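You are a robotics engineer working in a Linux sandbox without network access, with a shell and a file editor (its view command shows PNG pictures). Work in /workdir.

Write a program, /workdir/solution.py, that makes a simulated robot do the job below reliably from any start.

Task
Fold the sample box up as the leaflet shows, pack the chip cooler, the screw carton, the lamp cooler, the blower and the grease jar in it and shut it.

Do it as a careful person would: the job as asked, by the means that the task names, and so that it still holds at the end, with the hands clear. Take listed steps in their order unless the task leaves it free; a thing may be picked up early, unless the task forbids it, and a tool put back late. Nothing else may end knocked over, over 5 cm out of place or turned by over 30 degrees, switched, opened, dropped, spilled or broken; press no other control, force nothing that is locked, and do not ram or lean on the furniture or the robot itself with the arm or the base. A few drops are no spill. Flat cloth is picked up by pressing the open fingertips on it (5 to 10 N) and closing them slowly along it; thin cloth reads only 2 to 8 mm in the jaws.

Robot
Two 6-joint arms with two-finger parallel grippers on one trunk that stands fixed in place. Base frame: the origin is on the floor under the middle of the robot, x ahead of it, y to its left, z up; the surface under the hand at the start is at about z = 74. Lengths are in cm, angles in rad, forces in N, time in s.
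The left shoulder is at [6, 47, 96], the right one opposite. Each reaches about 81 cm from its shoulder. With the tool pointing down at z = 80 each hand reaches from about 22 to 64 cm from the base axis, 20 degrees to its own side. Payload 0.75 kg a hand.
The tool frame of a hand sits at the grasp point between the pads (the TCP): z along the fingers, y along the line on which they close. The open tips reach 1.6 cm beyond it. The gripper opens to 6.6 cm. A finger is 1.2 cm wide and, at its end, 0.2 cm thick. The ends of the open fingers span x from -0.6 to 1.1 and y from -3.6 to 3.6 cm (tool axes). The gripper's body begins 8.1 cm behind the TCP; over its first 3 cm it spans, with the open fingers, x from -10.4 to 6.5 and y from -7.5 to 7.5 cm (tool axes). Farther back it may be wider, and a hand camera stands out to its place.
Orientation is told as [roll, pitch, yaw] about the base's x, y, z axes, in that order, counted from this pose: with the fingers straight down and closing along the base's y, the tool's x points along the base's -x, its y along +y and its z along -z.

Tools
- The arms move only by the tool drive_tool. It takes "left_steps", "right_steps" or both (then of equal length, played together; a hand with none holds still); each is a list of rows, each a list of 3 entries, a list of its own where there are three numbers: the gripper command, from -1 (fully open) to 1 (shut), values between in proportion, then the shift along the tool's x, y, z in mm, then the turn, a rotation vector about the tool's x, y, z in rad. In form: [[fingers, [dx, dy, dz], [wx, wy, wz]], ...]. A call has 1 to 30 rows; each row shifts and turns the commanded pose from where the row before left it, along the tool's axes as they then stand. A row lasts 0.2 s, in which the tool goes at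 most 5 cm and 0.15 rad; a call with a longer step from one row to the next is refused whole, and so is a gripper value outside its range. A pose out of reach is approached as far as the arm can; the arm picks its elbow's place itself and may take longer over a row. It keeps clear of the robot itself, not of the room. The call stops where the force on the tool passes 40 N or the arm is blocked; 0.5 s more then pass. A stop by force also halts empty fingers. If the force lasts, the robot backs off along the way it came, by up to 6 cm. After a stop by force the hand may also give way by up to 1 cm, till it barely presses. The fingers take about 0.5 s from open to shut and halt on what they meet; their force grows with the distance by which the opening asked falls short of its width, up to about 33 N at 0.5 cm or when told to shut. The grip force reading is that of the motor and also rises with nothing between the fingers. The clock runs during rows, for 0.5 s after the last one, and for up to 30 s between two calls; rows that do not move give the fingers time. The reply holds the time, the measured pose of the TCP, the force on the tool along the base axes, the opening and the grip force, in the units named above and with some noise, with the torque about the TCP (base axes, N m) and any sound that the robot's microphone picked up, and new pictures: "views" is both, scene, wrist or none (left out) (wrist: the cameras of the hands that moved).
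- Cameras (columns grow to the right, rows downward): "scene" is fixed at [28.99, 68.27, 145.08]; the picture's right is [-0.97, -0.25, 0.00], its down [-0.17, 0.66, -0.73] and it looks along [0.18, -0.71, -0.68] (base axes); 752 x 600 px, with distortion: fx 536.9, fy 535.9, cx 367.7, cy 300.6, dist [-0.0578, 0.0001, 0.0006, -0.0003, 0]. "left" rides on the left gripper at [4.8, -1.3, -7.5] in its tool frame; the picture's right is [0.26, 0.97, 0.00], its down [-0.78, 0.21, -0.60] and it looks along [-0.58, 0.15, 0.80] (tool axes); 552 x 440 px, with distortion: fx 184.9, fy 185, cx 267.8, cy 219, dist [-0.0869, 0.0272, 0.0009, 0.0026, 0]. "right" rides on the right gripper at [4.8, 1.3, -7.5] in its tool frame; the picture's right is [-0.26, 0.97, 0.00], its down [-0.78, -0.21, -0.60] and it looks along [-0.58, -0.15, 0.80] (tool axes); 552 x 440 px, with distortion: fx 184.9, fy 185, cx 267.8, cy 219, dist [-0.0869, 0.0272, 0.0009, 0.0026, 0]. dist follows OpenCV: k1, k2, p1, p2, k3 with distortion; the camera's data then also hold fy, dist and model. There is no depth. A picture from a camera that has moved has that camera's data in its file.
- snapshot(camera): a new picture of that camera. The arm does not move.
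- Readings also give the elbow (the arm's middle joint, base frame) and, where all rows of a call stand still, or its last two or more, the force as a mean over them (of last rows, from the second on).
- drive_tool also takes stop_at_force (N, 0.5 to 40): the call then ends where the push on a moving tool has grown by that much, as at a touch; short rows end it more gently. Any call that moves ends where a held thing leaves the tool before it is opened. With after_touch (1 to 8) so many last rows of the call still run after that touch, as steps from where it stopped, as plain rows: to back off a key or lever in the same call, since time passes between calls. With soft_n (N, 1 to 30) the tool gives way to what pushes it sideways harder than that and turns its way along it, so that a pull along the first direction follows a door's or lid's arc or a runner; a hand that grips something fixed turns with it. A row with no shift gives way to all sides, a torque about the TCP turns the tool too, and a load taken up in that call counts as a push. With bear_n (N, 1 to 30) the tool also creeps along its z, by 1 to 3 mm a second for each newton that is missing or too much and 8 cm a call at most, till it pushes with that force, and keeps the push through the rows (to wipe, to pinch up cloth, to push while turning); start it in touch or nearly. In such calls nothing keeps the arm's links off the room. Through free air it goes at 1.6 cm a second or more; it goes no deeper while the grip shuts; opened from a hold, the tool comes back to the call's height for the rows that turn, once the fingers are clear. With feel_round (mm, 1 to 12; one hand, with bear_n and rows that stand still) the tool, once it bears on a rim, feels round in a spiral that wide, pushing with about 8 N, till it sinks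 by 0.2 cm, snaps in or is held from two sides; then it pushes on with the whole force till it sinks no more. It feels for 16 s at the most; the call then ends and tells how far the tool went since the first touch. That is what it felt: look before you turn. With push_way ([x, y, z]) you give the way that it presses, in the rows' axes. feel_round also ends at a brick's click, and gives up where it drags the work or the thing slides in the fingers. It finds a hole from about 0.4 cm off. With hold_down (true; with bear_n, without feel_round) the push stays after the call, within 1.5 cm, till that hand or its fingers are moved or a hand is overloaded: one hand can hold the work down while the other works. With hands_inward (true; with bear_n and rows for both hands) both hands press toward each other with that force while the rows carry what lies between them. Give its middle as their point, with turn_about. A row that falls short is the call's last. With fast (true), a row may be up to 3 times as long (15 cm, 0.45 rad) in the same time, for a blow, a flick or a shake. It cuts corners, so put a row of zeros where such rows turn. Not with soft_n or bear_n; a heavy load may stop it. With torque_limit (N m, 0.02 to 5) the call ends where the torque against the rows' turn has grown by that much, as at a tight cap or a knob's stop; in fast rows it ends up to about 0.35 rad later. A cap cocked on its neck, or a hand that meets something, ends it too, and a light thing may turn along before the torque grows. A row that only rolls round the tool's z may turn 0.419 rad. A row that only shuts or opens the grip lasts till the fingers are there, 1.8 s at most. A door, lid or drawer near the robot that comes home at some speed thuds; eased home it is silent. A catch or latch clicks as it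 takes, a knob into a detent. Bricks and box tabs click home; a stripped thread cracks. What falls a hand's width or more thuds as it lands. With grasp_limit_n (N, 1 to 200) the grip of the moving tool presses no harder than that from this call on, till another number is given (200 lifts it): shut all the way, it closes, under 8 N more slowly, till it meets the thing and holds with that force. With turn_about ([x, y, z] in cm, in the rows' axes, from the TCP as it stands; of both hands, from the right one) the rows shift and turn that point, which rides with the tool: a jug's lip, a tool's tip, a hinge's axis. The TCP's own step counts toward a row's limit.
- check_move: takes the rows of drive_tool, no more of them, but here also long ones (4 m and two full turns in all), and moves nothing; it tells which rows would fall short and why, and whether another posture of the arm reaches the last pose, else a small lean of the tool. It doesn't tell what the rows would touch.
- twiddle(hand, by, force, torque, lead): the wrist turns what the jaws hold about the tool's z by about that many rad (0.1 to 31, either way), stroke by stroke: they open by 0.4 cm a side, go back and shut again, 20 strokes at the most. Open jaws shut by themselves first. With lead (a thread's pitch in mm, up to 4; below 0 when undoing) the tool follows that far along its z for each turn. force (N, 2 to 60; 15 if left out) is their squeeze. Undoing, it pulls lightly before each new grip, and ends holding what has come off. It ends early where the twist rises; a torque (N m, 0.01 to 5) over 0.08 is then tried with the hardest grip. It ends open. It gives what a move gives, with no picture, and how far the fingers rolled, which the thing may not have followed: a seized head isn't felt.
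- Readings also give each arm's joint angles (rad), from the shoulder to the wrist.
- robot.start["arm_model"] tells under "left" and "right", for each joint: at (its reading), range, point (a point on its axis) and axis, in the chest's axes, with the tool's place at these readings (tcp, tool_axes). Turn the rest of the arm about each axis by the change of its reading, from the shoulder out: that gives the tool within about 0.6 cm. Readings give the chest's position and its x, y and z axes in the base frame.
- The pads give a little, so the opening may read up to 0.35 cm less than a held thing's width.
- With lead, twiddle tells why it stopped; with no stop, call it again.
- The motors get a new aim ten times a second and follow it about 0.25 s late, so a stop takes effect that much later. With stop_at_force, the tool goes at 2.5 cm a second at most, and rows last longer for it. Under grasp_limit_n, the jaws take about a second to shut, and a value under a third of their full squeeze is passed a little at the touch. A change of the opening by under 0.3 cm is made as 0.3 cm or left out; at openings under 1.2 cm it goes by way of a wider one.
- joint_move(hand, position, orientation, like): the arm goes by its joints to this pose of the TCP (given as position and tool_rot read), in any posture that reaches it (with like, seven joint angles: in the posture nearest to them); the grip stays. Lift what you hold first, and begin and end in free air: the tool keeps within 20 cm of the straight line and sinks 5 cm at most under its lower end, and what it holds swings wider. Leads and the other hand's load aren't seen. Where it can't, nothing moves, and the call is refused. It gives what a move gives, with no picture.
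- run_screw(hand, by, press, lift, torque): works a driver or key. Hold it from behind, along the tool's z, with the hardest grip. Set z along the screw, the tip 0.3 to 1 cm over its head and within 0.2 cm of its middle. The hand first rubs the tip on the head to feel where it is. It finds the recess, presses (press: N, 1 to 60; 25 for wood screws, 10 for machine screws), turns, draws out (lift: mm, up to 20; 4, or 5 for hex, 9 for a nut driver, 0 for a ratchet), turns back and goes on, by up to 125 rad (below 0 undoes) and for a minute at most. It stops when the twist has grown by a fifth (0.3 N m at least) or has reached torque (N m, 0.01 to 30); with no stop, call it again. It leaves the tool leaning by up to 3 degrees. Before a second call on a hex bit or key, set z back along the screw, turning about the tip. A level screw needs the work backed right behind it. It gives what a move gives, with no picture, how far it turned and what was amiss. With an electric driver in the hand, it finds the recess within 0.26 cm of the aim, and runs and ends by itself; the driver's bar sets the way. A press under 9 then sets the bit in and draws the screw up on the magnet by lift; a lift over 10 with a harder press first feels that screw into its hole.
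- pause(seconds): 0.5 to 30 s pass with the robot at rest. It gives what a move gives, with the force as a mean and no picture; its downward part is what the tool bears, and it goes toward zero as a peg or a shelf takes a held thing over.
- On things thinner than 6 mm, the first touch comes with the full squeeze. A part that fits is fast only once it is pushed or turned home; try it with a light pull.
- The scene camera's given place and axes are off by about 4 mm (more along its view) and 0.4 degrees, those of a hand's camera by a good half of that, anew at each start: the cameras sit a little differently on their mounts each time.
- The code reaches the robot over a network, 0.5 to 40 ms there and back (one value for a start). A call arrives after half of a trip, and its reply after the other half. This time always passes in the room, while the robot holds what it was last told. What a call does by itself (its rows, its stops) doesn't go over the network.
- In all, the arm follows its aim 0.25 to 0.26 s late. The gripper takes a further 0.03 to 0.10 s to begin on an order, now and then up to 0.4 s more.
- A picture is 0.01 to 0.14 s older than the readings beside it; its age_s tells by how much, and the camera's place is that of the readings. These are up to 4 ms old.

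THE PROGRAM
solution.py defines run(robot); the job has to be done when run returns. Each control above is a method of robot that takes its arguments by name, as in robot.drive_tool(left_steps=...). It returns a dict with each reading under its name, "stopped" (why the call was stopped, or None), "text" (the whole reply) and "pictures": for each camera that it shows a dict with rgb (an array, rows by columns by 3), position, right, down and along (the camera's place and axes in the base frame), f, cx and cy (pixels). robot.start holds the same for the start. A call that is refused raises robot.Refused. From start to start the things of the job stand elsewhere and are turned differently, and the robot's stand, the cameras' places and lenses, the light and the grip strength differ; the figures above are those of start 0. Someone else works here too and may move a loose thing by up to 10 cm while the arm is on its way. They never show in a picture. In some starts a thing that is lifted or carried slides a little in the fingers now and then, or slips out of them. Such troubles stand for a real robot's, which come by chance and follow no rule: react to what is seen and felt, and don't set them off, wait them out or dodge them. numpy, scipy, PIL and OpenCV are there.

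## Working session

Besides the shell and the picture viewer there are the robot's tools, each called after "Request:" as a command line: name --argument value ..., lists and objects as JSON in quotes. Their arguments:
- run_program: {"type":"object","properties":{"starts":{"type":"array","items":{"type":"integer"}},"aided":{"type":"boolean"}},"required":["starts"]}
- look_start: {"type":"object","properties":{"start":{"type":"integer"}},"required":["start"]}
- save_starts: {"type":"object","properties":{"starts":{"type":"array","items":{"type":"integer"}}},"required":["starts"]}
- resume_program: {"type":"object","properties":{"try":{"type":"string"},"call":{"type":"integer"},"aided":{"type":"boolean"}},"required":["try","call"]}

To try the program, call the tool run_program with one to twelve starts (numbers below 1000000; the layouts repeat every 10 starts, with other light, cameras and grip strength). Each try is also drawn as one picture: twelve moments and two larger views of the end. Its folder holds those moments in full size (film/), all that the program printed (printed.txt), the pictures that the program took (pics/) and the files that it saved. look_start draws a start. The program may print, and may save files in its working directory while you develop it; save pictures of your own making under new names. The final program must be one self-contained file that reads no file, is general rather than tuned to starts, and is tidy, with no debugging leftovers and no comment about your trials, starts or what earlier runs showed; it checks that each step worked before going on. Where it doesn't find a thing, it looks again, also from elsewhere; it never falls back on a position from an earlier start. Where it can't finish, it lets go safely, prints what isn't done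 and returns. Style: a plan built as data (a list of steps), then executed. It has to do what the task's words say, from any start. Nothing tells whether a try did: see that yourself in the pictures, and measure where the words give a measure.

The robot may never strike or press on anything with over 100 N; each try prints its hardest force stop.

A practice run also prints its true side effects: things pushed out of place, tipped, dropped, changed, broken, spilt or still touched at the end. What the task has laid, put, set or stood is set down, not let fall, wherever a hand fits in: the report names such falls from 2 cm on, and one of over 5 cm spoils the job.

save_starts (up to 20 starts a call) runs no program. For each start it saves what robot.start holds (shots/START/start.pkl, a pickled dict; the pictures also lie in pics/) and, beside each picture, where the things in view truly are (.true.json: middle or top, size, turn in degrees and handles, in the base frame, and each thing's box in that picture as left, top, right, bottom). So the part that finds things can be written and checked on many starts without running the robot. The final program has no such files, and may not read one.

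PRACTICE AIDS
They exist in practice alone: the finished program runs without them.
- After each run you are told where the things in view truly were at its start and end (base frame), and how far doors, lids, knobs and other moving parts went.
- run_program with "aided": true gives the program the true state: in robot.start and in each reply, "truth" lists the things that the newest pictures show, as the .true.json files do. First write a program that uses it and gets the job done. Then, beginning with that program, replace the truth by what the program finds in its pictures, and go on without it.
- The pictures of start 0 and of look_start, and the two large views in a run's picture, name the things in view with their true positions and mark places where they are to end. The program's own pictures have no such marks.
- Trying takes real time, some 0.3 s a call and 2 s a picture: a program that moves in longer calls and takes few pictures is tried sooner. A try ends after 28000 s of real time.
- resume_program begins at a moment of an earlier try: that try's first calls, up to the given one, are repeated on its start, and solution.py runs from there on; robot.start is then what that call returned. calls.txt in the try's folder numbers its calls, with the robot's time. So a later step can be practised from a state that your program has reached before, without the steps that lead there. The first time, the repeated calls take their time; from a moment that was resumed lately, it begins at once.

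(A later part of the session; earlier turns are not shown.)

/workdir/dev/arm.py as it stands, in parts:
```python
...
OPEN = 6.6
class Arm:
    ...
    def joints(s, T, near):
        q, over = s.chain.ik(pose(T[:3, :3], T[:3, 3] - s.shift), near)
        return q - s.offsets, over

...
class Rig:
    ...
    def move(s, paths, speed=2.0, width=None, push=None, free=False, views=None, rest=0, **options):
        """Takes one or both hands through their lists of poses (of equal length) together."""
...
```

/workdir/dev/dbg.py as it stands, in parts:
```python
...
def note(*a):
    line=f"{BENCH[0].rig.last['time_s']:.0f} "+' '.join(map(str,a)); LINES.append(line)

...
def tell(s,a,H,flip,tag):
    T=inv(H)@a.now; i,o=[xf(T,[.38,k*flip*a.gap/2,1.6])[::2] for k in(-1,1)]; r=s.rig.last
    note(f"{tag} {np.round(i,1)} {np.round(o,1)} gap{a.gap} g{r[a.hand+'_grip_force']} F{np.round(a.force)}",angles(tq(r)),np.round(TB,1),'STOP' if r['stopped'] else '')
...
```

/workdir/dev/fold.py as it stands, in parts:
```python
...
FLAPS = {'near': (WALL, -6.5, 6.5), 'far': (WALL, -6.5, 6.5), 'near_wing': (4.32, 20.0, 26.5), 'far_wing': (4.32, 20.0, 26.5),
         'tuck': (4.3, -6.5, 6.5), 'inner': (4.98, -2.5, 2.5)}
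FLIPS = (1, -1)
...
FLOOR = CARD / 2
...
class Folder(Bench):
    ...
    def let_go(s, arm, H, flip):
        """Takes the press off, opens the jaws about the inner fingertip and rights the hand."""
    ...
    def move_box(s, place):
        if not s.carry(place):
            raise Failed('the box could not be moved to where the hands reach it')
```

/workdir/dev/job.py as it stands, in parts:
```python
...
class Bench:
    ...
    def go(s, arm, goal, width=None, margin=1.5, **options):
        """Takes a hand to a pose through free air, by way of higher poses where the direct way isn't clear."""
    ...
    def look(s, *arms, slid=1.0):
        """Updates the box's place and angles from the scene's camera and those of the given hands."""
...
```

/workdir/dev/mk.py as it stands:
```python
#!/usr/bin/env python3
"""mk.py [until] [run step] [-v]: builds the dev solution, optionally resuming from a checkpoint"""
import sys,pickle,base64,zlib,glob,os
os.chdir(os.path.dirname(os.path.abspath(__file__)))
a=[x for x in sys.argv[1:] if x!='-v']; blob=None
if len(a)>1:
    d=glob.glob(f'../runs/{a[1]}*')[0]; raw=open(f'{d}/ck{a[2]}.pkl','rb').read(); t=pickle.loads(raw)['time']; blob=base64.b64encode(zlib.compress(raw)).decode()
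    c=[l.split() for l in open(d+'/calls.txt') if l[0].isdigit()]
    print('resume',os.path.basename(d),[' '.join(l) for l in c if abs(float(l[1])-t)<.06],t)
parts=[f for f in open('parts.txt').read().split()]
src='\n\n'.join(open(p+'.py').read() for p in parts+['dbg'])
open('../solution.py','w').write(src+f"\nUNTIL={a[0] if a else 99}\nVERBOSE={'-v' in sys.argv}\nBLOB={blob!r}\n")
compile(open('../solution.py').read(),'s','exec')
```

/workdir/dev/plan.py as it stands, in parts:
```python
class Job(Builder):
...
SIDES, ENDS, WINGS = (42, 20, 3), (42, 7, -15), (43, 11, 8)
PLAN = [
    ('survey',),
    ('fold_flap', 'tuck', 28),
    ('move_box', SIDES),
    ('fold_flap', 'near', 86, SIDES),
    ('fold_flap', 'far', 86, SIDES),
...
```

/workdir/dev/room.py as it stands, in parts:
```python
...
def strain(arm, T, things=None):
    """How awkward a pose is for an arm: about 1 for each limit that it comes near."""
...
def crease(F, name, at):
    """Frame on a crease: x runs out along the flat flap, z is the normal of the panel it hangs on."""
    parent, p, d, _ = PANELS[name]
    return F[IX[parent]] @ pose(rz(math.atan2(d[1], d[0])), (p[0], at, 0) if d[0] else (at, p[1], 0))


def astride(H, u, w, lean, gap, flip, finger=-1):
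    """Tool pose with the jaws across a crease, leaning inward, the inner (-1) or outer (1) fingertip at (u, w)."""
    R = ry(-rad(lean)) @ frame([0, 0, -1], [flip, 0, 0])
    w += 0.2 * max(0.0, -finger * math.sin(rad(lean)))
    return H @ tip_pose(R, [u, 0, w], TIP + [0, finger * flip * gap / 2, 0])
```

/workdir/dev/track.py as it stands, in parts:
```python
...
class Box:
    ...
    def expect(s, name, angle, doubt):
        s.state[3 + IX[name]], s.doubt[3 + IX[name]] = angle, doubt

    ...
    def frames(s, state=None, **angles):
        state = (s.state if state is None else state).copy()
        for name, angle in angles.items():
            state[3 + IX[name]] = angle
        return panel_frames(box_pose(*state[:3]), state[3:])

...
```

Request:
resume_program --try "027_start1" --call 169 --aided true

```text
start 1: the program ran to its end; ended at 354 s after 70 calls; force stops 1, the hardest at 40 N; side effects: none; picture: runs/040_start1/film.png
truly, at the start (base frame, cm): sample box middle [42.0, 3.9, 74.1], turned 13.0 degrees; chip cooler middle [36.5, -21.9, 75.2], turned -65.0 degrees; sample box inside top [42.0, 4.0, 74.3], turned 13.0 degrees; screw carton middle [42.6, -34.2, 75.1], turned -107.0 degrees; lamp cooler middle [46.3, -25.4, 75.2], turned -98.0 degrees; blower middle [60.3, -19.6, 75.0], turned -125.0 degrees; grease jar middle [57.0, -35.9, 75.4], turned -105.0 degrees; sample box left side middle [29.6, 1.0, 74.1], turned to 0.0 degrees (shut 90.0, open 0.0); sample box left back ear middle [27.1, 11.9, 74.1], turned to 0.0 degrees (shut 90.0, open 0.0); sample box left front ear middle [32.1, -9.9, 74.1], turned to -0.0 degrees (shut 90.0, open 0.0); sample box back wall middle [39.5, 14.8, 74.1], turned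 to -0.0 degrees (shut 90.0, open 0.0); sample box front wall middle [44.5, -7.1, 74.1], turned to -0.0 degrees (shut 90.0, open 0.0); sample box wall top middle [45.2, -9.9, 74.1], turned to -0.0 degrees (shut 90.0, open 0.0); sample box left lid wing middle [25.6, 23.0, 74.1], turned to 0.0 degrees (shut 90.0, open 0.0); sample box inner wall middle [45.8, -12.6, 74.1], turned to -0.0 degrees (shut 90.0, open 0.0); sample box lid middle [37.1, 25.3, 74.1], turned to -0.0 degrees (shut 90.0, open 0.0)
truly, at the end (base frame, cm): sample box middle [40.6, 20.4, 74.2], turned 3.0 degrees; chip cooler middle [36.5, -22.4, 75.2], turned -69.0 degrees; sample box inside top [40.6, 20.6, 74.3], turned 3.0 degrees; screw carton middle [42.6, -34.2, 75.1], turned -107.0 degrees; lamp cooler middle [46.3, -25.4, 75.2], turned -98.0 degrees; blower middle [60.3, -19.6, 75.0], turned -125.0 degrees; grease jar middle [57.0, -35.9, 75.4], turned -105.0 degrees; sample box right side middle [53.3, 21.1, 74.2], turned to 0.4 degrees (shut 90.0, open 0.0); sample box right back ear middle [52.6, 32.3, 74.2], turned to 0.1 degrees (shut 90.0, open 0.0); sample box back wall middle [40.0, 31.6, 74.2], turned to -0.0 degrees (shut 90.0, open 0.0); sample box right front ear middle [54.0, 9.9, 74.2], turned to 0.4 degrees (shut 90.0, open 0.0); sample box right lid wing middle [51.0, 43.3, 74.2], turned to 0.1 degrees (shut 90.0, open 0.0); sample box front wall middle [41.3, 9.2, 74.2], turned to 0.2 degrees (shut 90.0, open 0.0); sample box lid middle [39.3, 42.3, 74.1], turned to -0.0 degrees (shut 90.0, open 0.0); sample box wall top middle [41.4, 6.3, 74.2], turned to 0.0 degrees (shut 90.0, open 0.0); sample box left side middle [30.2, 19.8, 76.7], turned to 82.9 degrees (shut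 90.0, open 0.0)
truly, parts that move: sample box left side turns from 90 (shut) to 0 (open) degrees: 0 at the start, 0 to 84.3 on the way, 82.9 at the end; sample box left back ear turns from 90 (shut) to 0 (open) degrees: 0 at the start, -8.3 to 0 on the way, -8.3 at the end; sample box left front ear turns from 90 (shut) to 0 (open) degrees: -0 at the start, -8.3 to -0 on the way, -8.3 at the end; sample box back wall turns from 90 (shut) to 0 (open) degrees: -0 at the start, -0 to -0 on the way, -0 at the end; sample box front wall turns from 90 (shut) to 0 (open) degrees: -0 at the start, -0 to 0.4 on the way, 0.2 at the end; sample box wall top turns from 90 (shut) to 0 (open) degrees: -0 at the start, -0 to -0 on the way, 0 at the end; sample box left lid wing turns from 90 (shut) to 0 (open) degrees: 0 at the start, 0 to 0.1 on the way, 0.1 at the end; sample box inner wall turns from 90 (shut) to 0 (open) degrees: -0 at the start, -0 to -0 on the way, 0 at the end
```

```bash
cd /workdir; dev/n | sed -E 's/n[78]. //; s/nF-. nB-.//; s/T3.//' | grep -v look | tail -n +3
```

```text
270 carry ('near', (0.0), -1) 0.0
281 -- 4.3 1 -2.5 [3, 7] press 24 S 13 1.2 5
291 closed 0.2 [-1.6 0.1] [4.9 -0.2] gap6.48 g11.1 F[10. -6. 33.]   [42. 20.4 3.] 
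292 wig 0.5 [-1.7 0.1] [4.9 -0.1] gap6.52 g11.6 F[8. -6. 16.]   [42. 20.4 3.] 
294 wig 0.2 [-1.5 0.1] [4.9 -0.2] gap6.44 g11.9 F[4. -3. 32.]   [42. 20.4 3.] 
296 wig 0.6 [-1.6 0.1] [4.8 -0.1] gap6.4 g11.6 F[17. -11. 14.]   [42. 20.4 3.] 
296 wig 0.3 [-1.5 0.1] [4.9 -0.1] gap6.4 g11.7 F[-12. 4. 28.]   [42. 20.4 3.] 
298 lift3 f=7.0 [-1.6 0.1] [4.7 0.5] gap6.35 g12.0 F[21. -9. 13.] f7   [42. 20.4 3.] 
299 lift7 f=0.4 [-1.5 0.1] [1.9 0.4] gap3.44 g3.7 F[-1. -1. 20.]   [41.8 20.4 3.] 
304 -- 4.3 1 -2.5 [3, 7, 10, 13, 16, 20] press 26 S 17 1.2 0
308 STOP row 1 (left hand)
309 closed 0.4 [-1.6 0.2] [5. -0.1] gap6.59 g0.0 F[-10. 4. 0.]   [41.6 20.4 3.] STOP
310 lift3 f=0.4 [-1.3 0.9] [5.3 1.3] gap6.59 g0.1 F[15. -7. -5.]   [41.6 20.4 3.] 
311 lift7 f=0.4 [-1.3 1.] [5.2 1.9] gap6.59 g0.0 F[16. -8. -5.]   [41.6 20.4 3.] 
312 lift10 f=0.4 [-1.2 1.] [5.2 2.2] gap6.59 g0.0 F[15. -7. -6.]   [41.6 20.4 3.] 
312 lift13 f=0.4 [-1.3 1.] [5.1 2.6] gap6.59 g0.1 F[14. -7. -6.]   [41.6 20.4 3.] 
313 lift16 f=0.4 [-1.4 1.] [4.9 2.9] gap6.59 g0.0 F[12. -7. -6.]   [41.6 20.4 3.] 
314 lift20 f=0.4 [-1.4 1.] [4.7 3.3] gap6.59 g0.1 F[12. -7. -6.]   [41.6 20.4 3.] 
319 -- 4.3 1 -2.5 [3, 7, 10, 13, 16, 20] press 24 S 13 1.2 5
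329 closed 0.7 [-1.5 0.1] [5. -0.1] gap6.55 g11.7 F[5. -3. 29.]   [41.5 20.4 3.] 
330 wig 0.9 [-1.6 0.1] [5. -0.1] gap6.55 g12.4 F[14. -10. 14.]   [41.5 20.4 3.] 
331 wig 0.8 [-1.5 0.1] [5. -0.1] gap6.52 g10.9 F[-12. 5. 27.]   [41.5 20.4 3.] 
332 wig 0.9 [-1.5 0.1] [5. -0.] gap6.48 g11.9 F[18. -11. 13.]   [41.5 20.4 3.] 
333 wig 0.5 [-1.5 0.1] [5. -0.1] gap6.46 g11.2 F[-11. 5. 27.]   [41.5 20.4 3.] 
335 lift3 f=0.6 [-1.5 0.1] [2.8 0.3] gap4.29 g3.9 F[-2. -0. 21.]   [41.3 20.4 3.] 
339 -- 4.3 1 -2.5 [20] press 26 S 15 3 0
349 closed 0.7 [-1.6 0.1] [4.9 -0.1] gap6.5 g15.0 F[7. -4. 33.]   [41. 20.4 3.] 
351 lift20 f=0.4 [-1.7 0.2] [1.3 1.1] gap3.1 g0.0 F[7. -5. 15.]   [40.8 20.4 3.] 
```

```bash
cd /workdir/dev; cat > x1.py <<'E'
def xstroke(s, name, at, leans, l0=-2.5, press=21, S=8, speed=1.2, w=None, gap=OPEN, finger=1):
    arm=s.left; w=w or FLAPS[name][0]; u=w+.4-gap
    flip=min(FLIPS,key=lambda f:strain(arm,astride(crease(s.box.frames(), name, at), u, 0, 10, gap, f))+0.05*abs(arm.joints(astride(crease(s.box.frames(), name, at), 0, 0, 0, OPEN, f), None)[0][5] - arm.q[5]))
    s.go(arm, astride(crease(s.box.frames(), name, at), -3, 9, 0, OPEN, flip), width=gap, rest=1)
    s.look(arm); H=crease(s.box.frames(), name, at); note('--',name,at,flip,l0,'press',press,'S',S,round(s.box[name]))
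    s.rig.move({arm: astride(H, u, 1.0, l0, gap, flip)}, free=True)
    s.rig.move({arm: [astride(H, u, FLOOR+.05, l0, gap, flip),astride(H, u-.6, FLOOR+.05, l0, gap, flip)]}, speed=0.4); u-=.6; arm.finger=-flip*finger
    s.rig.move({arm: [astride(H, u, 0.1, l0, gap, flip)] * 2}, push={arm: [0, 0, -press]})
    s.rig.move({arm: astride(H, u, 0.1, l0, gap-.1, flip)}, width=0, grasp_limit_n=S); tell(s, arm, H, flip, f'closed')
    arm.finger=-flip
    for lean in leans:
        s.rig.move({arm: astride(H, u, 0.1, lean, arm.gap, flip)}, speed=speed,push={arm:[0,0,-18]})
        tell(s, arm, H, flip, f'lift{lean}')
        if arm.gap<gap-1.1: break
    s.let_go(arm,H,flip); s.box.expect(name,3,8)
def exp(s):
    s.move_box(SIDES); L=[7,13,22]
    xstroke(s,'inner',0,L,gap=5.8)
    xstroke(s,'inner',0,L,gap=5.8,S=11,l0=-3.5)
    xstroke(s,'far_wing',22,L)
    xstroke(s,'far_wing',22,L,S=11,l0=-3.5)
    s.move_box((43,20,25))
    xstroke(s,'far',0,L,l0=-3.5)
    xstroke(s,'far',0,L,S=11,l0=-3.5)
    xstroke(s,'far_back',12.5,L,w=5.87,S=6,l0=-3)
Job.exp=exp
PLAN[4]=('exp',)
E
./mk.py 5 027 4
```

```text
resume 027_start1 ['168 267.8 s drive_tool', '169 267.8 s snapshot'] 267.8
```

Request:
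resume_program --try "027_start1" --call 169 --aided true

```text
start 1: the program ran to its end; ended at 424 s after 107 calls; force stops 0; side effects: none; picture: runs/041_start1/film.png
truly, at the start (base frame, cm): sample box middle [42.0, 3.9, 74.1], turned 13.0 degrees; chip cooler middle [36.5, -21.9, 75.2], turned -65.0 degrees; sample box inside top [42.0, 4.0, 74.3], turned 13.0 degrees; screw carton middle [42.6, -34.2, 75.1], turned -107.0 degrees; lamp cooler middle [46.3, -25.4, 75.2], turned -98.0 degrees; blower middle [60.3, -19.6, 75.0], turned -125.0 degrees; grease jar middle [57.0, -35.9, 75.4], turned -105.0 degrees; sample box left side middle [29.6, 1.0, 74.1], turned to 0.0 degrees (shut 90.0, open 0.0); sample box left back ear middle [27.1, 11.9, 74.1], turned to 0.0 degrees (shut 90.0, open 0.0); sample box left front ear middle [32.1, -9.9, 74.1], turned to -0.0 degrees (shut 90.0, open 0.0); sample box back wall middle [39.5, 14.8, 74.1], turned to -0.0 degrees (shut 90.0, open 0.0); sample box front wall middle [44.5, -7.1, 74.1], turned to -0.0 degrees (shut 90.0, open 0.0); sample box wall top middle [45.2, -9.9, 74.1], turned to -0.0 degrees (shut 90.0, open 0.0); sample box left lid wing middle [25.6, 23.0, 74.1], turned to 0.0 degrees (shut 90.0, open 0.0); sample box inner wall middle [45.8, -12.6, 74.1], turned to -0.0 degrees (shut 90.0, open 0.0); sample box lid middle [37.1, 25.3, 74.1], turned to -0.0 degrees (shut 90.0, open 0.0)
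truly, at the end (base frame, cm): sample box middle [42.8, 19.8, 74.2], turned 25.0 degrees; chip cooler middle [36.5, -22.4, 75.2], turned -69.0 degrees; sample box inside top [42.7, 19.9, 74.3], turned 25.0 degrees; screw carton middle [42.6, -34.2, 75.1], turned -107.0 degrees; lamp cooler middle [46.3, -25.4, 75.2], turned -98.0 degrees; blower middle [60.3, -19.6, 75.0], turned -125.0 degrees; grease jar middle [57.0, -35.9, 75.4], turned -105.0 degrees; sample box right back ear middle [49.6, 35.3, 74.5], turned to 7.1 degrees (shut 90.0, open 0.0); sample box right side middle [54.3, 25.2, 74.2], turned to -0.0 degrees (shut 90.0, open 0.0); sample box right lid wing middle [44.0, 44.9, 74.4], turned to 7.7 degrees (shut 90.0, open 0.0); sample box back wall middle [38.1, 30.0, 74.2], turned to 0.0 degrees (shut 90.0, open 0.0); sample box lid middle [33.5, 39.7, 74.2], turned to -0.0 degrees (shut 90.0, open 0.0); sample box right front ear middle [59.1, 15.0, 74.2], turned to 0.4 degrees (shut 90.0, open 0.0); sample box left back ear middle [28.2, 25.3, 76.6], turned to -8.3 degrees (shut 90.0, open 0.0); sample box lid flap middle [29.4, 48.6, 75.4], turned to 34.7 degrees (shut 90.0, open 0.0); sample box left side middle [33.3, 15.4, 76.7], turned to 82.7 degrees (shut 90.0, open 0.0)
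truly, parts that move: sample box left side turns from 90 (shut) to 0 (open) degrees: 0 at the start, 0 to 84.1 on the way, 82.7 at the end; sample box left back ear turns from 90 (shut) to 0 (open) degrees: 0 at the start, -8.3 to 0 on the way, -8.3 at the end; sample box left front ear turns from 90 (shut) to 0 (open) degrees: -0 at the start, -8.3 to -0 on the way, -8.3 at the end; sample box back wall turns from 90 (shut) to 0 (open) degrees: -0 at the start, -0.3 to 0.1 on the way, 0 at the end; sample box front wall turns from 90 (shut) to 0 (open) degrees: -0 at the start, -0.1 to 0.5 on the way, 0 at the end; sample box wall top turns from 90 (shut) to 0 (open) degrees: -0 at the start, -0 to 8.3 on the way, 0.1 at the end; sample box left lid wing turns from 90 (shut) to 0 (open) degrees: 0 at the start, 0 to 0.1 on the way, 0.1 at the end; sample box inner wall turns from 90 (shut) to 0 (open) degrees: -0 at the start, -0.1 to 8.1 on the way, 0.1 at the end
```

```bash
cd /workdir; dev/n | sed -E 's/n[78]. //; s/nF-. nB-.//; s/T3.//' | grep -v look | tail -n +3
```

```text
270 carry ('near', (0.0), -1) 0.0
283 -- inner 0 1 -2.5 press 21 S 8 0
290 closed [-1. 0.2] [4.8 0.1] gap5.76 g6.5 F[17. -15. 16.]   [42.3 20.6 3.] 
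292 lift7 [-1.1 0.2] [4.6 0.9] gap5.72 g7.3 F[16. -18. 10.]  R5 I5  [42.3 20.7 3.] 
292 lift13 [-1.2 0.2] [4.4 1.4] gap5.68 g6.4 F[14. -18. 10.]  R8 I8  [42.3 20.8 3.] 
294 lift22 [-1.2 0.2] [2. 1.4] gap3.46 g0.0 F[3. -2. 13.]   [42.3 20.9 2.] 
298 -- inner 0 1 -3.5 press 21 S 11 0
306 closed [-0.7 0.2] [5. 0.] gap5.68 g9.8 F[15. -14. 13.]   [42.3 21.1 2.] 
307 lift7 [-0.9 0.2] [4.7 0.9] gap5.62 g10.3 F[15. -18. 10.]  R6 I5  [42.3 21.2 2.] 
308 lift13 [-1. 0.2] [4.4 1.4] gap5.51 g9.6 F[14. -18. 9.]  R8 I8  [42.3 21.4 1.] 
310 lift22 [-0.7 0.2] [1.1 0.8] gap1.84 g0.0 F[-3. 5. 10.]   [42.4 21.4 1.] 
318 -- far_wing 22 1 -2.5 press 21 S 8 0
328 closed [-2.3 0.] [4.2 -0.2] gap6.55 g7.1 F[10. 1. 30.]   [42.4 22.1 2.] 
329 lift7 [-2.4 0.1] [4. 0.9] gap6.48 g6.4 F[17. 1. 8.]  fW14  [42.4 22.1 2.] 
331 lift13 [-2.5 0.1] [3.7 1.5] gap6.38 g7.5 F[16. 0. 8.]  fW22  [42.3 22.1 2.] 
333 lift22 [-2.4 0.2] [0.7 1.2] gap3.21 g0.6 F[1. -1. 4.]  fW6  [42.3 22.1 2.] 
338 -- far_wing 22 1 -3.5 press 21 S 11 5
348 closed [-1.8 0.] [4.2 -0.2] gap6.1 g9.9 F[1. -0. 24.]  fW6  [42.3 22.1 2.] 
349 lift7 [-2.5 0.1] [3.4 0.9] gap5.85 g9.6 F[19. -1. 7.]  fW19  [41.8 22. 2.] 
350 lift13 [-2.6 0.2] [2.4 1.2] gap5.11 g4.5 F[13. 1. 6.]  fW21  [41.1 21.9 3.] 
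357 carry ('near', (0.0), -1) 0.0
372 -- far 0 1 -3.5 press 21 S 8 0
382 closed [-1.5 0.1] [4.9 -0.2] gap6.46 g5.6 F[10. -5. 29.]  fW8  [43.3 20. 25.] 
384 lift7 [-1.4 0.2] [2.9 0.6] gap4.33 g0.6 F[-1. -2. 6.]  fW8  [43.2 20. 25.] 
388 -- far 0 1 -3.5 press 21 S 11 0
398 closed [-1.3 0.1] [5. -0.2] gap6.37 g9.4 F[7. -5. 28.]  fW8  [43.2 19.9 25.] 
400 lift7 [-1.3 0.1] [2.9 0.6] gap4.24 g1.8 F[2. -4. 15.]  fW8  [43. 19.9 25.] 
407 -- far_back 12.5 1 -3 press 21 S 6 0
417 closed [-0.7 0.] [5.7 -0.2] gap6.46 g4.1 F[4. -1. 25.]  fW8  [42.8 19.8 25.] 
418 lift7 [-0.7 0.1] [5.6 0.9] gap6.4 g7.4 F[-5. 4. 20.]  fB11 fW8  [42.8 19.8 25.] 
419 lift13 [-0.7 0.1] [5.5 1.5] gap6.38 g6.2 F[-8. 7. 20.]  fB16 fW8  [42.8 19.8 25.] 
420 lift22 [-0.8 0.1] [5.1 2.4] gap6.33 g5.3 F[-10. 11. 23.]  fB25 fW8  [42.8 19.8 25.] 
```

```bash
cd /workdir/dev; cat parts.txt; wc -l *.py; cat mk.py; cat base.py model.py
```

```text
base kin cam model arm see track room job fold walls plan x1
    9 an13.py
   13 an14.py
  158 arm.py
   76 base.py
   29 cam.py
   65 dbg.py
  143 fold.py
  112 job.py
   63 kin.py
   13 mk.py
   96 model.py
   13 mont.py
   29 off.py
   20 plan.py
   98 room.py
  150 see.py
  154 track.py
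  131 walls.py
   27 x1.py
 1399 total
#!/usr/bin/env python3
"""mk.py [until] [run step] [-v]: builds the dev solution, optionally resuming from a checkpoint"""
import sys,pickle,base64,zlib,glob,os
os.chdir(os.path.dirname(os.path.abspath(__file__)))
a=[x for x in sys.argv[1:] if x!='-v']; blob=None
if len(a)>1:
    d=glob.glob(f'../runs/{a[1]}*')[0]; raw=open(f'{d}/ck{a[2]}.pkl','rb').read(); t=pickle.loads(raw)['time']; blob=base64.b64encode(zlib.compress(raw)).decode()
    c=[l.split() for l in open(d+'/calls.txt') if l[0].isdigit()]
    print('resume',os.path.basename(d),[' '.join(l) for l in c if abs(float(l[1])-t)<.06],t)
parts=[f for f in open('parts.txt').read().split()]
src='\n\n'.join(open(p+'.py').read() for p in parts+['dbg'])
open('../solution.py','w').write(src+f"\nUNTIL={a[0] if a else 99}\nVERBOSE={'-v' in sys.argv}\nBLOB={blob!r}\n")
compile(open('../solution.py').read(),'s','exec')
import math
import numpy as np
import cv2
from scipy.ndimage import map_coordinates
from scipy.optimize import least_squares
from scipy.spatial.distance import cdist
from scipy.spatial.transform import Rotation as Rot

R0 = np.diag([-1.0, 1.0, -1.0])
HANDS = ('left', 'right')
rad = math.radians


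def unit(v):
    v = np.asarray(v, float)
    return v / np.linalg.norm(v)


def rotv(v):
    return Rot.from_rotvec(np.asarray(v, float)).as_matrix()


def logr(R):
    return Rot.from_matrix(R).as_rotvec()


def pose(R, p):
    T = np.eye(4)
    T[:3, :3] = R
    T[:3, 3] = p
    return T


def inv(T):
    return pose(T[:3, :3].T, -T[:3, :3].T @ T[:3, 3])


def xf(T, p):
    return np.asarray(p, float) @ T[:3, :3].T + T[:3, 3]


def frame(z, y):
    z = unit(z)
    y = np.asarray(y, float)
    y = unit(y - z * (y @ z))
    return np.column_stack([np.cross(y, z), y, z])


def read_pose(r, h):
    return pose(Rot.from_euler('xyz', r[h + '_tool_rot']).as_matrix() @ R0, r[h + '_position'])


def blend(A, B, t):
    return pose(A[:3, :3] @ rotv(t * logr(A[:3, :3].T @ B[:3, :3])), A[:3, 3] * (1 - t) + B[:3, 3] * t)


def row(g, A, B):
    D = inv(A) @ B
    return [float(g), [float(v) for v in D[:3, 3] * 10], [float(v) for v in logr(D[:3, :3])]]


def nudge(x):
    """A small pose from six numbers: rotation vector, then shift."""
    return pose(rotv(x[:3]), x[3:])


def unnudge(T):
    return np.r_[logr(T[:3, :3]), T[:3, 3]]


def raised(T, h):
    return pose(T[:3, :3], T[:3, 3] + [0, 0, h])


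def backed(T, d):
    return T @ pose(np.eye(3), [0, 0, -d])
TABLE = 74.0
CARD = 0.28
HX, HY, WALL = 10.15, 8.65, 5.12


def mirrored(pts):
    return [(-x, y) for x, y in pts]


def whole(pts):
    return pts + mirrored(pts)[::-1]


SIDE = [(HX, -8.33), (15.27, -8.33), (15.27, 8.33), (HX, 8.33)]
EAR = [(10.45, 8.33), (15.08, 8.33), (15.08, 12.4), (14.2, 14.2), (10.45, 14.2)]
FRONT_EAR = [(10.45, -8.33), (15.08, -8.33), (15.08, -12.5), (14.2, -14.35), (10.45, -14.35)]
WING = [(9.65, 14.35), (10.9, 14.7), (12.2, 15.8), (13.97, 19.0), (13.97, 27.7), (9.65, 29.48)]
# name: (parent, a point on the crease, the way the panel runs from it, outline on the flat blank)
PANELS = {
    'base': (None, None, None, whole([(HX, -HY), (HX, HY)])),
    'near': ('base', (-HX, 0), (-1, 0), mirrored(SIDE)),
    'far': ('base', (HX, 0), (1, 0), SIDE),
    'near_front': ('near', (0, -8.33), (0, -1), mirrored(FRONT_EAR)),
    'far_front': ('far', (0, -8.33), (0, -1), FRONT_EAR),
    'near_back': ('near', (0, 8.33), (0, 1), mirrored(EAR)),
    'far_back': ('far', (0, 8.33), (0, 1), EAR),
    'front': ('base', (0, -HY), (0, -1), whole([(10.22, -13.77), (10.22, -HY)])),
    'rim': ('front', (0, -13.77), (0, -1), whole([(9.9, -14.44), (9.9, -13.77)])),
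    'inner': ('rim', (0, -14.44), (0, -1), whole([(9.75, -19.42), (9.75, -14.44)])),
    'back': ('base', (0, HY), (0, 1), whole([(HX, HY), (HX, 13.77)])),
    'lid': ('back', (0, 13.77), (0, 1), whole([(9.65, 13.77), (9.65, 30.05)])),
    'near_wing': ('lid', (-9.65, 0), (-1, 0), mirrored(WING)),
    'far_wing': ('lid', (9.65, 0), (1, 0), WING),
    'tuck': ('lid', (0, 30.05), (0, 1), whole([(9.15, 30.05), (8.0, 34.35)])),
}
NAMES = list(PANELS)
IX = {n: i for i, n in enumerate(NAMES)}
SLOT = [(3.8, -8.2), (7.4, -8.2), (7.4, -7.78), (3.8, -7.78)]


def outline(name):
    P = np.array(PANELS[name][3], float)
    Q = np.roll(P, -1, 0)
    return P if np.sum(P[:, 0] * Q[:, 1] - P[:, 1] * Q[:, 0]) > 0 else P[::-1]


OUTLINES = [outline(n) for n in NAMES]


def panel_frames(B, q):
    """Where each panel's flat coordinates lie, for base pose B and crease angles q (degrees)."""
    F = [B]
    for i, n in enumerate(NAMES[1:], 1):
        parent, p, d, _ = PANELS[n]
        a = rad(q[i])
        c, s = math.cos(a), math.sin(a)
        u, w = np.array([d[0], d[1], 0.0]), np.array([0, 0, 1.0])
        R = np.eye(3) + (c - 1) * (np.outer(u, u) + np.outer(w, w)) + s * (np.outer(w, u) - np.outer(u, w))
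        p = np.array([p[0], p[1], 0.0])
        F.append(F[IX[parent]] @ pose(R, p - R @ p))
    return np.array(F)


def edge_samples(gap=0.6):
    """Points on the cut edges (kind 0) and creases (kind 1): panel, x, y, outward x, y, kind."""
    out = []
    for i, P in enumerate(OUTLINES):
        for a, b in zip(P, np.roll(P, -1, 0)):
            L = np.linalg.norm(b - a)
            t = (b - a) / L
            n = np.array([t[1], -t[0]])
            k = max(1, int(L / gap))
            for f in (np.arange(k) + 0.5) / k:
                p = a + f * (b - a)
                other = [j for j, Q in enumerate(OUTLINES) if j != i and within(Q, (p + 0.03 * n)[None])[0]]
                if NAMES[i] == 'inner' and n[1] < -0.9 and 3.95 < abs(p[0]) < 7.3:
                    p = p + 0.3 * n
                out.append([i, *p, *n, other[0] if other else -1])
    for sx in (1, -1):
        for x in np.arange(4.05, 7.2, 0.5):
            out += [[0, sx * x, SLOT[0][1], 0, 1, -1], [0, sx * x, SLOT[2][1], 0, -1, -1]]
        out += [[0, sx * SLOT[0][0], -7.97, sx, 0, -1], [0, sx * SLOT[1][0], -7.97, -sx, 0, -1]]
    return np.array(out)


def within(P, pts, margin=0.0):
    E = np.roll(P, -1, 0) - P
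    N = np.c_[E[:, 1], -E[:, 0]] / np.linalg.norm(E, axis=1)[:, None]
    return np.all(pts @ N.T - np.sum(N * P, 1) < margin, axis=1)


EDGES = edge_samples()


def box_pose(x, y, yaw):
    return pose(rotv([0, 0, rad(yaw)]), [x, y, TABLE + CARD / 2])
```

```bash
cd /workdir/dev; cat arm.py room.py
```

```text
TIP = np.array([0.38, 0.0, 1.6])
OPEN = 6.6


class Arm:
    """One arm: follows paths given for its true pose, allowing for sag, friction and calibration."""
    SAG = np.array([0, 5.1, 2.4, 2.4, 2.8, 0]) * 1e-3
    DRAG = np.array([2.7, 6.8, 2.5, 4.0, 3.5, 3.0]) * 1e-3
    STIFF = np.array([45.0, 250, 220, 10, 37, 10])
    LOAD_DRAG = np.array([0, 2.7, 2.8, 0, 2.0, 0]) * 1e-3

    def __init__(s, start, hand):
        s.hand, s.chain = hand, Chain(start, hand)
        s.side = 1 if s.chain.S[1] > 0 else -1
        s.offsets, s.shift, s.mount = np.zeros(6), np.zeros(3), np.eye(4)
        s.width, s.push, s.finger = OPEN, np.zeros(3), 0
        s.bias, s.unsure = np.zeros((2, 6)), True
        s.update(start)
        s.cmd, s.q_aim, s.way = s.read.copy(), s.q.copy(), np.zeros(6)

    def update(s, r):
        s.read = read_pose(r, s.hand)
        s.q = s.chain.ik(s.read, s.chain.read(r[s.hand + '_joint angles']))[0]
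        s.gap, s.force = r[s.hand + '_grip_width'], np.array(r[s.hand + '_force'])

    def true(s, q):
        T = s.chain.fk(q + s.offsets)
        T[:3, 3] += s.shift
        return T

    def joints(s, T, near):
        q, over = s.chain.ik(pose(T[:3, :3], T[:3, 3] - s.shift), near)
        return q - s.offsets, over

    @property
    def now(s):
        return s.true(s.q)

    @property
    def aim(s):
        return s.true(s.q_aim)

    def weight(s, q):
        E, W, T, A = s.chain.links(q)
        u, f, z = (E - s.chain.S) / s.chain.L[0], (W - E) / s.chain.L[1], T[:3, 2] - 0.4 * T[:3, 0]
        arms = np.array([z, 3.7 * u + 2.1 * f + z, 2.1 * f + z, z, z, z])
        return np.sum(A * np.cross(arms, [0, 0, -1.0]), 1)

    def lag(s, q, way):
        g = s.weight(q)
        learnt = s.bias[0] * (1 + way) / 2 + s.bias[1] * (1 - way) / 2
        return s.SAG * g - way * (s.DRAG + s.LOAD_DRAG * np.abs(g)) + learnt

    def give(s, q, F, gap):
        """How far the joints give under a force at the fingertip that touches."""
        J, tip = s.chain.jacobian(q), s.chain.fk(q)[:3, :3] @ (TIP + [0, s.finger * gap / 2, 0])
        return (J[:3].T @ F + J[3:].T @ np.cross(tip, F)) / 100 / s.STIFF

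    def rows(s, poses, widths, pushes):
        out, at = [], s.q_aim
        for T, w, F in zip(poses, widths, pushes):
            q, _ = s.joints(T, s.q_aim)
            moved = np.abs(q - at) > 0.0015
            s.way = np.where(moved, np.sign(q - at), s.way)
            at = np.where(moved, q, at)
            C = s.chain.fk(q - s.lag(q, s.way) + s.give(q, F, w or s.gap))
            out.append((float(np.clip(1 - 2 * w / OPEN, -1, 1)), C))
            s.q_aim, s.width, s.push = q, w, F
        return out

    def learn(s):
        miss = np.clip(s.q - s.q_aim, -0.012, 0.012)
        s.bias[0] += 0.15 * miss * (s.way > 0) * [1, 1, 1, 0, 1, 0]
        s.bias[1] += 0.15 * miss * (s.way < 0) * [1, 1, 1, 0, 1, 0]


def span(A, B, speed):
    """Rows needed from A to B at this speed (cm a row)."""
    D = inv(A) @ B
    return max(np.linalg.norm(D[:3, 3]) / speed, np.linalg.norm(logr(D[:3, :3])) / min(0.11, 0.08 * speed))


class Rig:
    def __init__(s, robot):
        s.robot, s.last = robot, robot.start
        s.arms = {h: Arm(robot.start, h) for h in HANDS}
        s.left, s.right = s.arms['left'], s.arms['right']
        s.sounds = []

    def move(s, paths, speed=2.0, width=None, push=None, free=False, views=None, rest=0, **options):
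        """Takes one or both hands through their lists of poses (of equal length) together."""
        paths = {a: [a.aim] + list(p if isinstance(p, list) else [p]) for a, p in paths.items()}
        count, times = len(next(iter(paths.values()))), []
        for k in range(count - 1):
            n = max(1, math.ceil(max(span(p[k], p[k + 1], speed) for p in paths.values()) - 1e-6))
            times += [(k, (i + 1) / n) for i in range(n)]
        goals, shares = {}, np.minimum(1, np.arange(1, len(times) + rest + 1) / len(times))
        times += times[-1:] * rest
        for a, p in paths.items():
            w = [a.width] + list(width) if np.ndim(width) else [a.width if width is None else width] * count
            F = np.asarray((push or {}).get(a, a.push), float)
            goals[a] = a.rows([blend(p[k], p[k + 1], t) for k, t in times], [w[k] + t * (w[k + 1] - w[k]) for k, t in times],
                              [a.push + t * (F - a.push) for t in shares])
        steps, ends = {a: [] for a in goals}, {a: [a.cmd] for a in goals}
        for k in range(len(next(iter(goals.values())))):
            D = [inv(ends[a][-1]) @ g[k][1] for a, g in goals.items()]
            n = max(1, math.ceil(max(max(np.linalg.norm(d[:3, 3]) / 4.9, np.linalg.norm(logr(d[:3, :3])) / 0.147) for d in D)))
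            for a, g in goals.items():
                A = ends[a][-1]
                for i in range(n):
                    B = blend(A, g[k][1], (i + 1) / n)
                    steps[a].append(row(g[k][0], ends[a][-1], B))
                    ends[a].append(B)
        total = len(next(iter(steps.values())))
        for i in range(0, total, 30):
            call = {a.hand + '_steps': rows[i:i + 30] for a, rows in steps.items()}
            if views and i + 30 >= total:
                call['views'] = views
            r = s.take(s.robot.drive_tool(**call, **options))
            if r['stopped']:
                for a in paths:
                    a.cmd, a.q_aim, a.way, a.push, a.width = a.read.copy(), a.q.copy(), np.zeros(6), np.zeros(3), a.gap
                    a.unsure = True
                return r
            for a in paths:
                a.cmd = ends[a][min(i + 30, total)]
                short = [v for k, v in r.items() if k.startswith(a.hand + ' hand out of reach')]
                if short:
                    print('SHORT', short)
                    s.settle(a)
                    return r
        if free:
            for a in paths:
                a.learn()
        return r

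    def settle(s, a):
        """Pins down the commanded pose, which the readings only trail."""
        e = Rot.from_matrix(a.read[:3, :3] @ R0).as_euler('xyz')
        a.cmd = a.read.copy()
        s.take(s.robot.joint_move(hand=a.hand, position=[float(v) for v in a.cmd[:3, 3]], orientation=[float(v) for v in e]))
        a.q_aim, a.way, a.push, a.unsure = a.q.copy(), np.zeros(6), np.zeros(3), False

    def take(s, r):
        s.last = r
        for a in s.arms.values():
            a.update(r)
        s.sounds += [line for line in r['text'].split('\n') if 'sound' in line]
        return r


def tip_pose(R, p, tip=TIP):
    return pose(R, np.asarray(p, float) - R @ tip)


def lean(az, tilt):
    az, tilt = rad(az), rad(tilt)
    return np.array([math.sin(tilt) * math.cos(az), math.sin(tilt) * math.sin(az), -math.cos(tilt)])
STAND_X, STAND_Z, LEAFLET_X = 18.3, 83.3, 66.0


def hand_boxes(side):
    """The hand behind its fingers as boxes in the tool frame: rail, camera, drive housing, wrist."""
    return np.array([[[-2.5, -7.5, -9.5], [2.0, 7.5, -7.0]],
                     [[2.0, -1.4 * side - 1, -9.0], [6.4, -1.4 * side + 1, -6.8]],
                     [[-11.5, -2.3, -12.5], [-2.0, 2.3, -8.5]],
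                     [[-3.0, -3.2, -22.0], [3.0, 3.2, -9.5]]])


def hand_points(side):
    return np.array([lo + (hi - lo) * np.array(k) / 2 for lo, hi in hand_boxes(side) for k in np.ndindex(3, 3, 3)])


def body_gap(T, side, P):
    """How far points stay from the hand's body."""
    Q = xf(inv(T), P)[:, None]
    lo, hi = hand_boxes(side).transpose(1, 0, 2)
    return np.linalg.norm(np.maximum(np.maximum(lo - Q, Q - hi), 0), axis=2).min()


def finger_gap(T, gap, P):
    """About how far points stay from the fingers; below zero they are inside one."""
    x, y, z = xf(inv(T), P).T
    back = 1.6 - z
    return np.max([-back, back - 9, gap / 2 - np.abs(y), 0.94 * (np.abs(y) - gap / 2 - np.minimum(0.2 + 0.36 * back, 2.4)),
                   0.96 * (np.abs(x - 0.38) - np.minimum(0.53 + 0.3 * back, 2.5))], 0).min()


def panel_points(pitch=1.0):
    out = [np.c_[EDGES[:, :3]]]
    for i, P in enumerate(OUTLINES):
        G = np.stack(np.meshgrid(*[np.arange(a + pitch / 2, b, pitch) for a, b in zip(P.min(0), P.max(0))]), -1).reshape(-1, 2)
        G = G[within(P, G)]
        out.append(np.c_[np.full(len(G), i), G])
    return np.vstack(out)


SKIN = panel_points()


def skin(F, without=()):
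    """Points all over the box for panel frames F, leaving out the named panels."""
    S = SKIN[~np.isin(SKIN[:, 0], [IX[n] for n in without])]
    M = F[S[:, 0].astype(int)]
    return M[:, :3, 0] * S[:, 1:2] + M[:, :3, 1] * S[:, 2:3] + M[:, :3, 3]


def short_of(value, wanted, unit=1.0):
    return max(0.0, (wanted - value) / unit) ** 2


def strain(arm, T, things=None):
    """How awkward a pose is for an arm: about 1 for each limit that it comes near."""
    q, over = arm.joints(T, None)
    P = xf(T, hand_points(arm.side))
    cost = short_of(-over, 9, 3) + short_of(q[4], 0.4, 0.15) + short_of(1.9, q[4], 0.15) + short_of(1.1, q[1], 0.07)
    cost += short_of(2.7, abs(q[5]), 0.2) + short_of(1.6, abs(q[3]), 0.6) + short_of(room_gap(P), 2.5, 1)
    if things is not None:
        cost += short_of(body_gap(T, arm.side, things), 2, 1)
    return cost


def room_gap(P):
    """How far points stay from the table, the robot's stand and the leaflet."""
    x, y, z = P.T
    leaflet = np.maximum(np.abs(y) - 23, 0.9 * (LEAFLET_X + 0.4 * (z - TABLE) - x))
    return np.min([z - TABLE, np.maximum(x - STAND_X, z - STAND_Z), leaflet])


def arm_line(arm, q):
    """Points along the forearm and the hand."""
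    E, W, T, _ = arm.chain.links(q + arm.offsets)
    return np.vstack([np.linspace(E, W, 8), np.linspace(W, xf(T, [0, 0, -9]), 4)[1:]])


def clearance(arm, q, gap, things, other):
    """The least distance of an arm from the room, the given points and the other arm."""
    T, line = arm.true(q), arm_line(arm, q)
    P = xf(T, np.vstack([hand_points(arm.side), [[0.38, y * gap / 2, 1.6] for y in (-1, 1)]]))
    Q = np.vstack([xf(other.aim, hand_points(other.side)), other.aim[:3, 3]])
    far = arm_line(other, other.q_aim)
    return min(room_gap(P), body_gap(T, arm.side, things), finger_gap(T, gap, things), cdist(line[:8], things).min() - 4,
               body_gap(T, arm.side, Q) - 2, body_gap(T, arm.side, far) - 5, cdist(line, far).min() - 10)


def crease(F, name, at):
    """Frame on a crease: x runs out along the flat flap, z is the normal of the panel it hangs on."""
    parent, p, d, _ = PANELS[name]
    return F[IX[parent]] @ pose(rz(math.atan2(d[1], d[0])), (p[0], at, 0) if d[0] else (at, p[1], 0))


def astride(H, u, w, lean, gap, flip, finger=-1):
    """Tool pose with the jaws across a crease, leaning inward, the inner (-1) or outer (1) fingertip at (u, w)."""
    R = ry(-rad(lean)) @ frame([0, 0, -1], [flip, 0, 0])
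    w += 0.2 * max(0.0, -finger * math.sin(rad(lean)))
    return H @ tip_pose(R, [u, 0, w], TIP + [0, finger * flip * gap / 2, 0])
```

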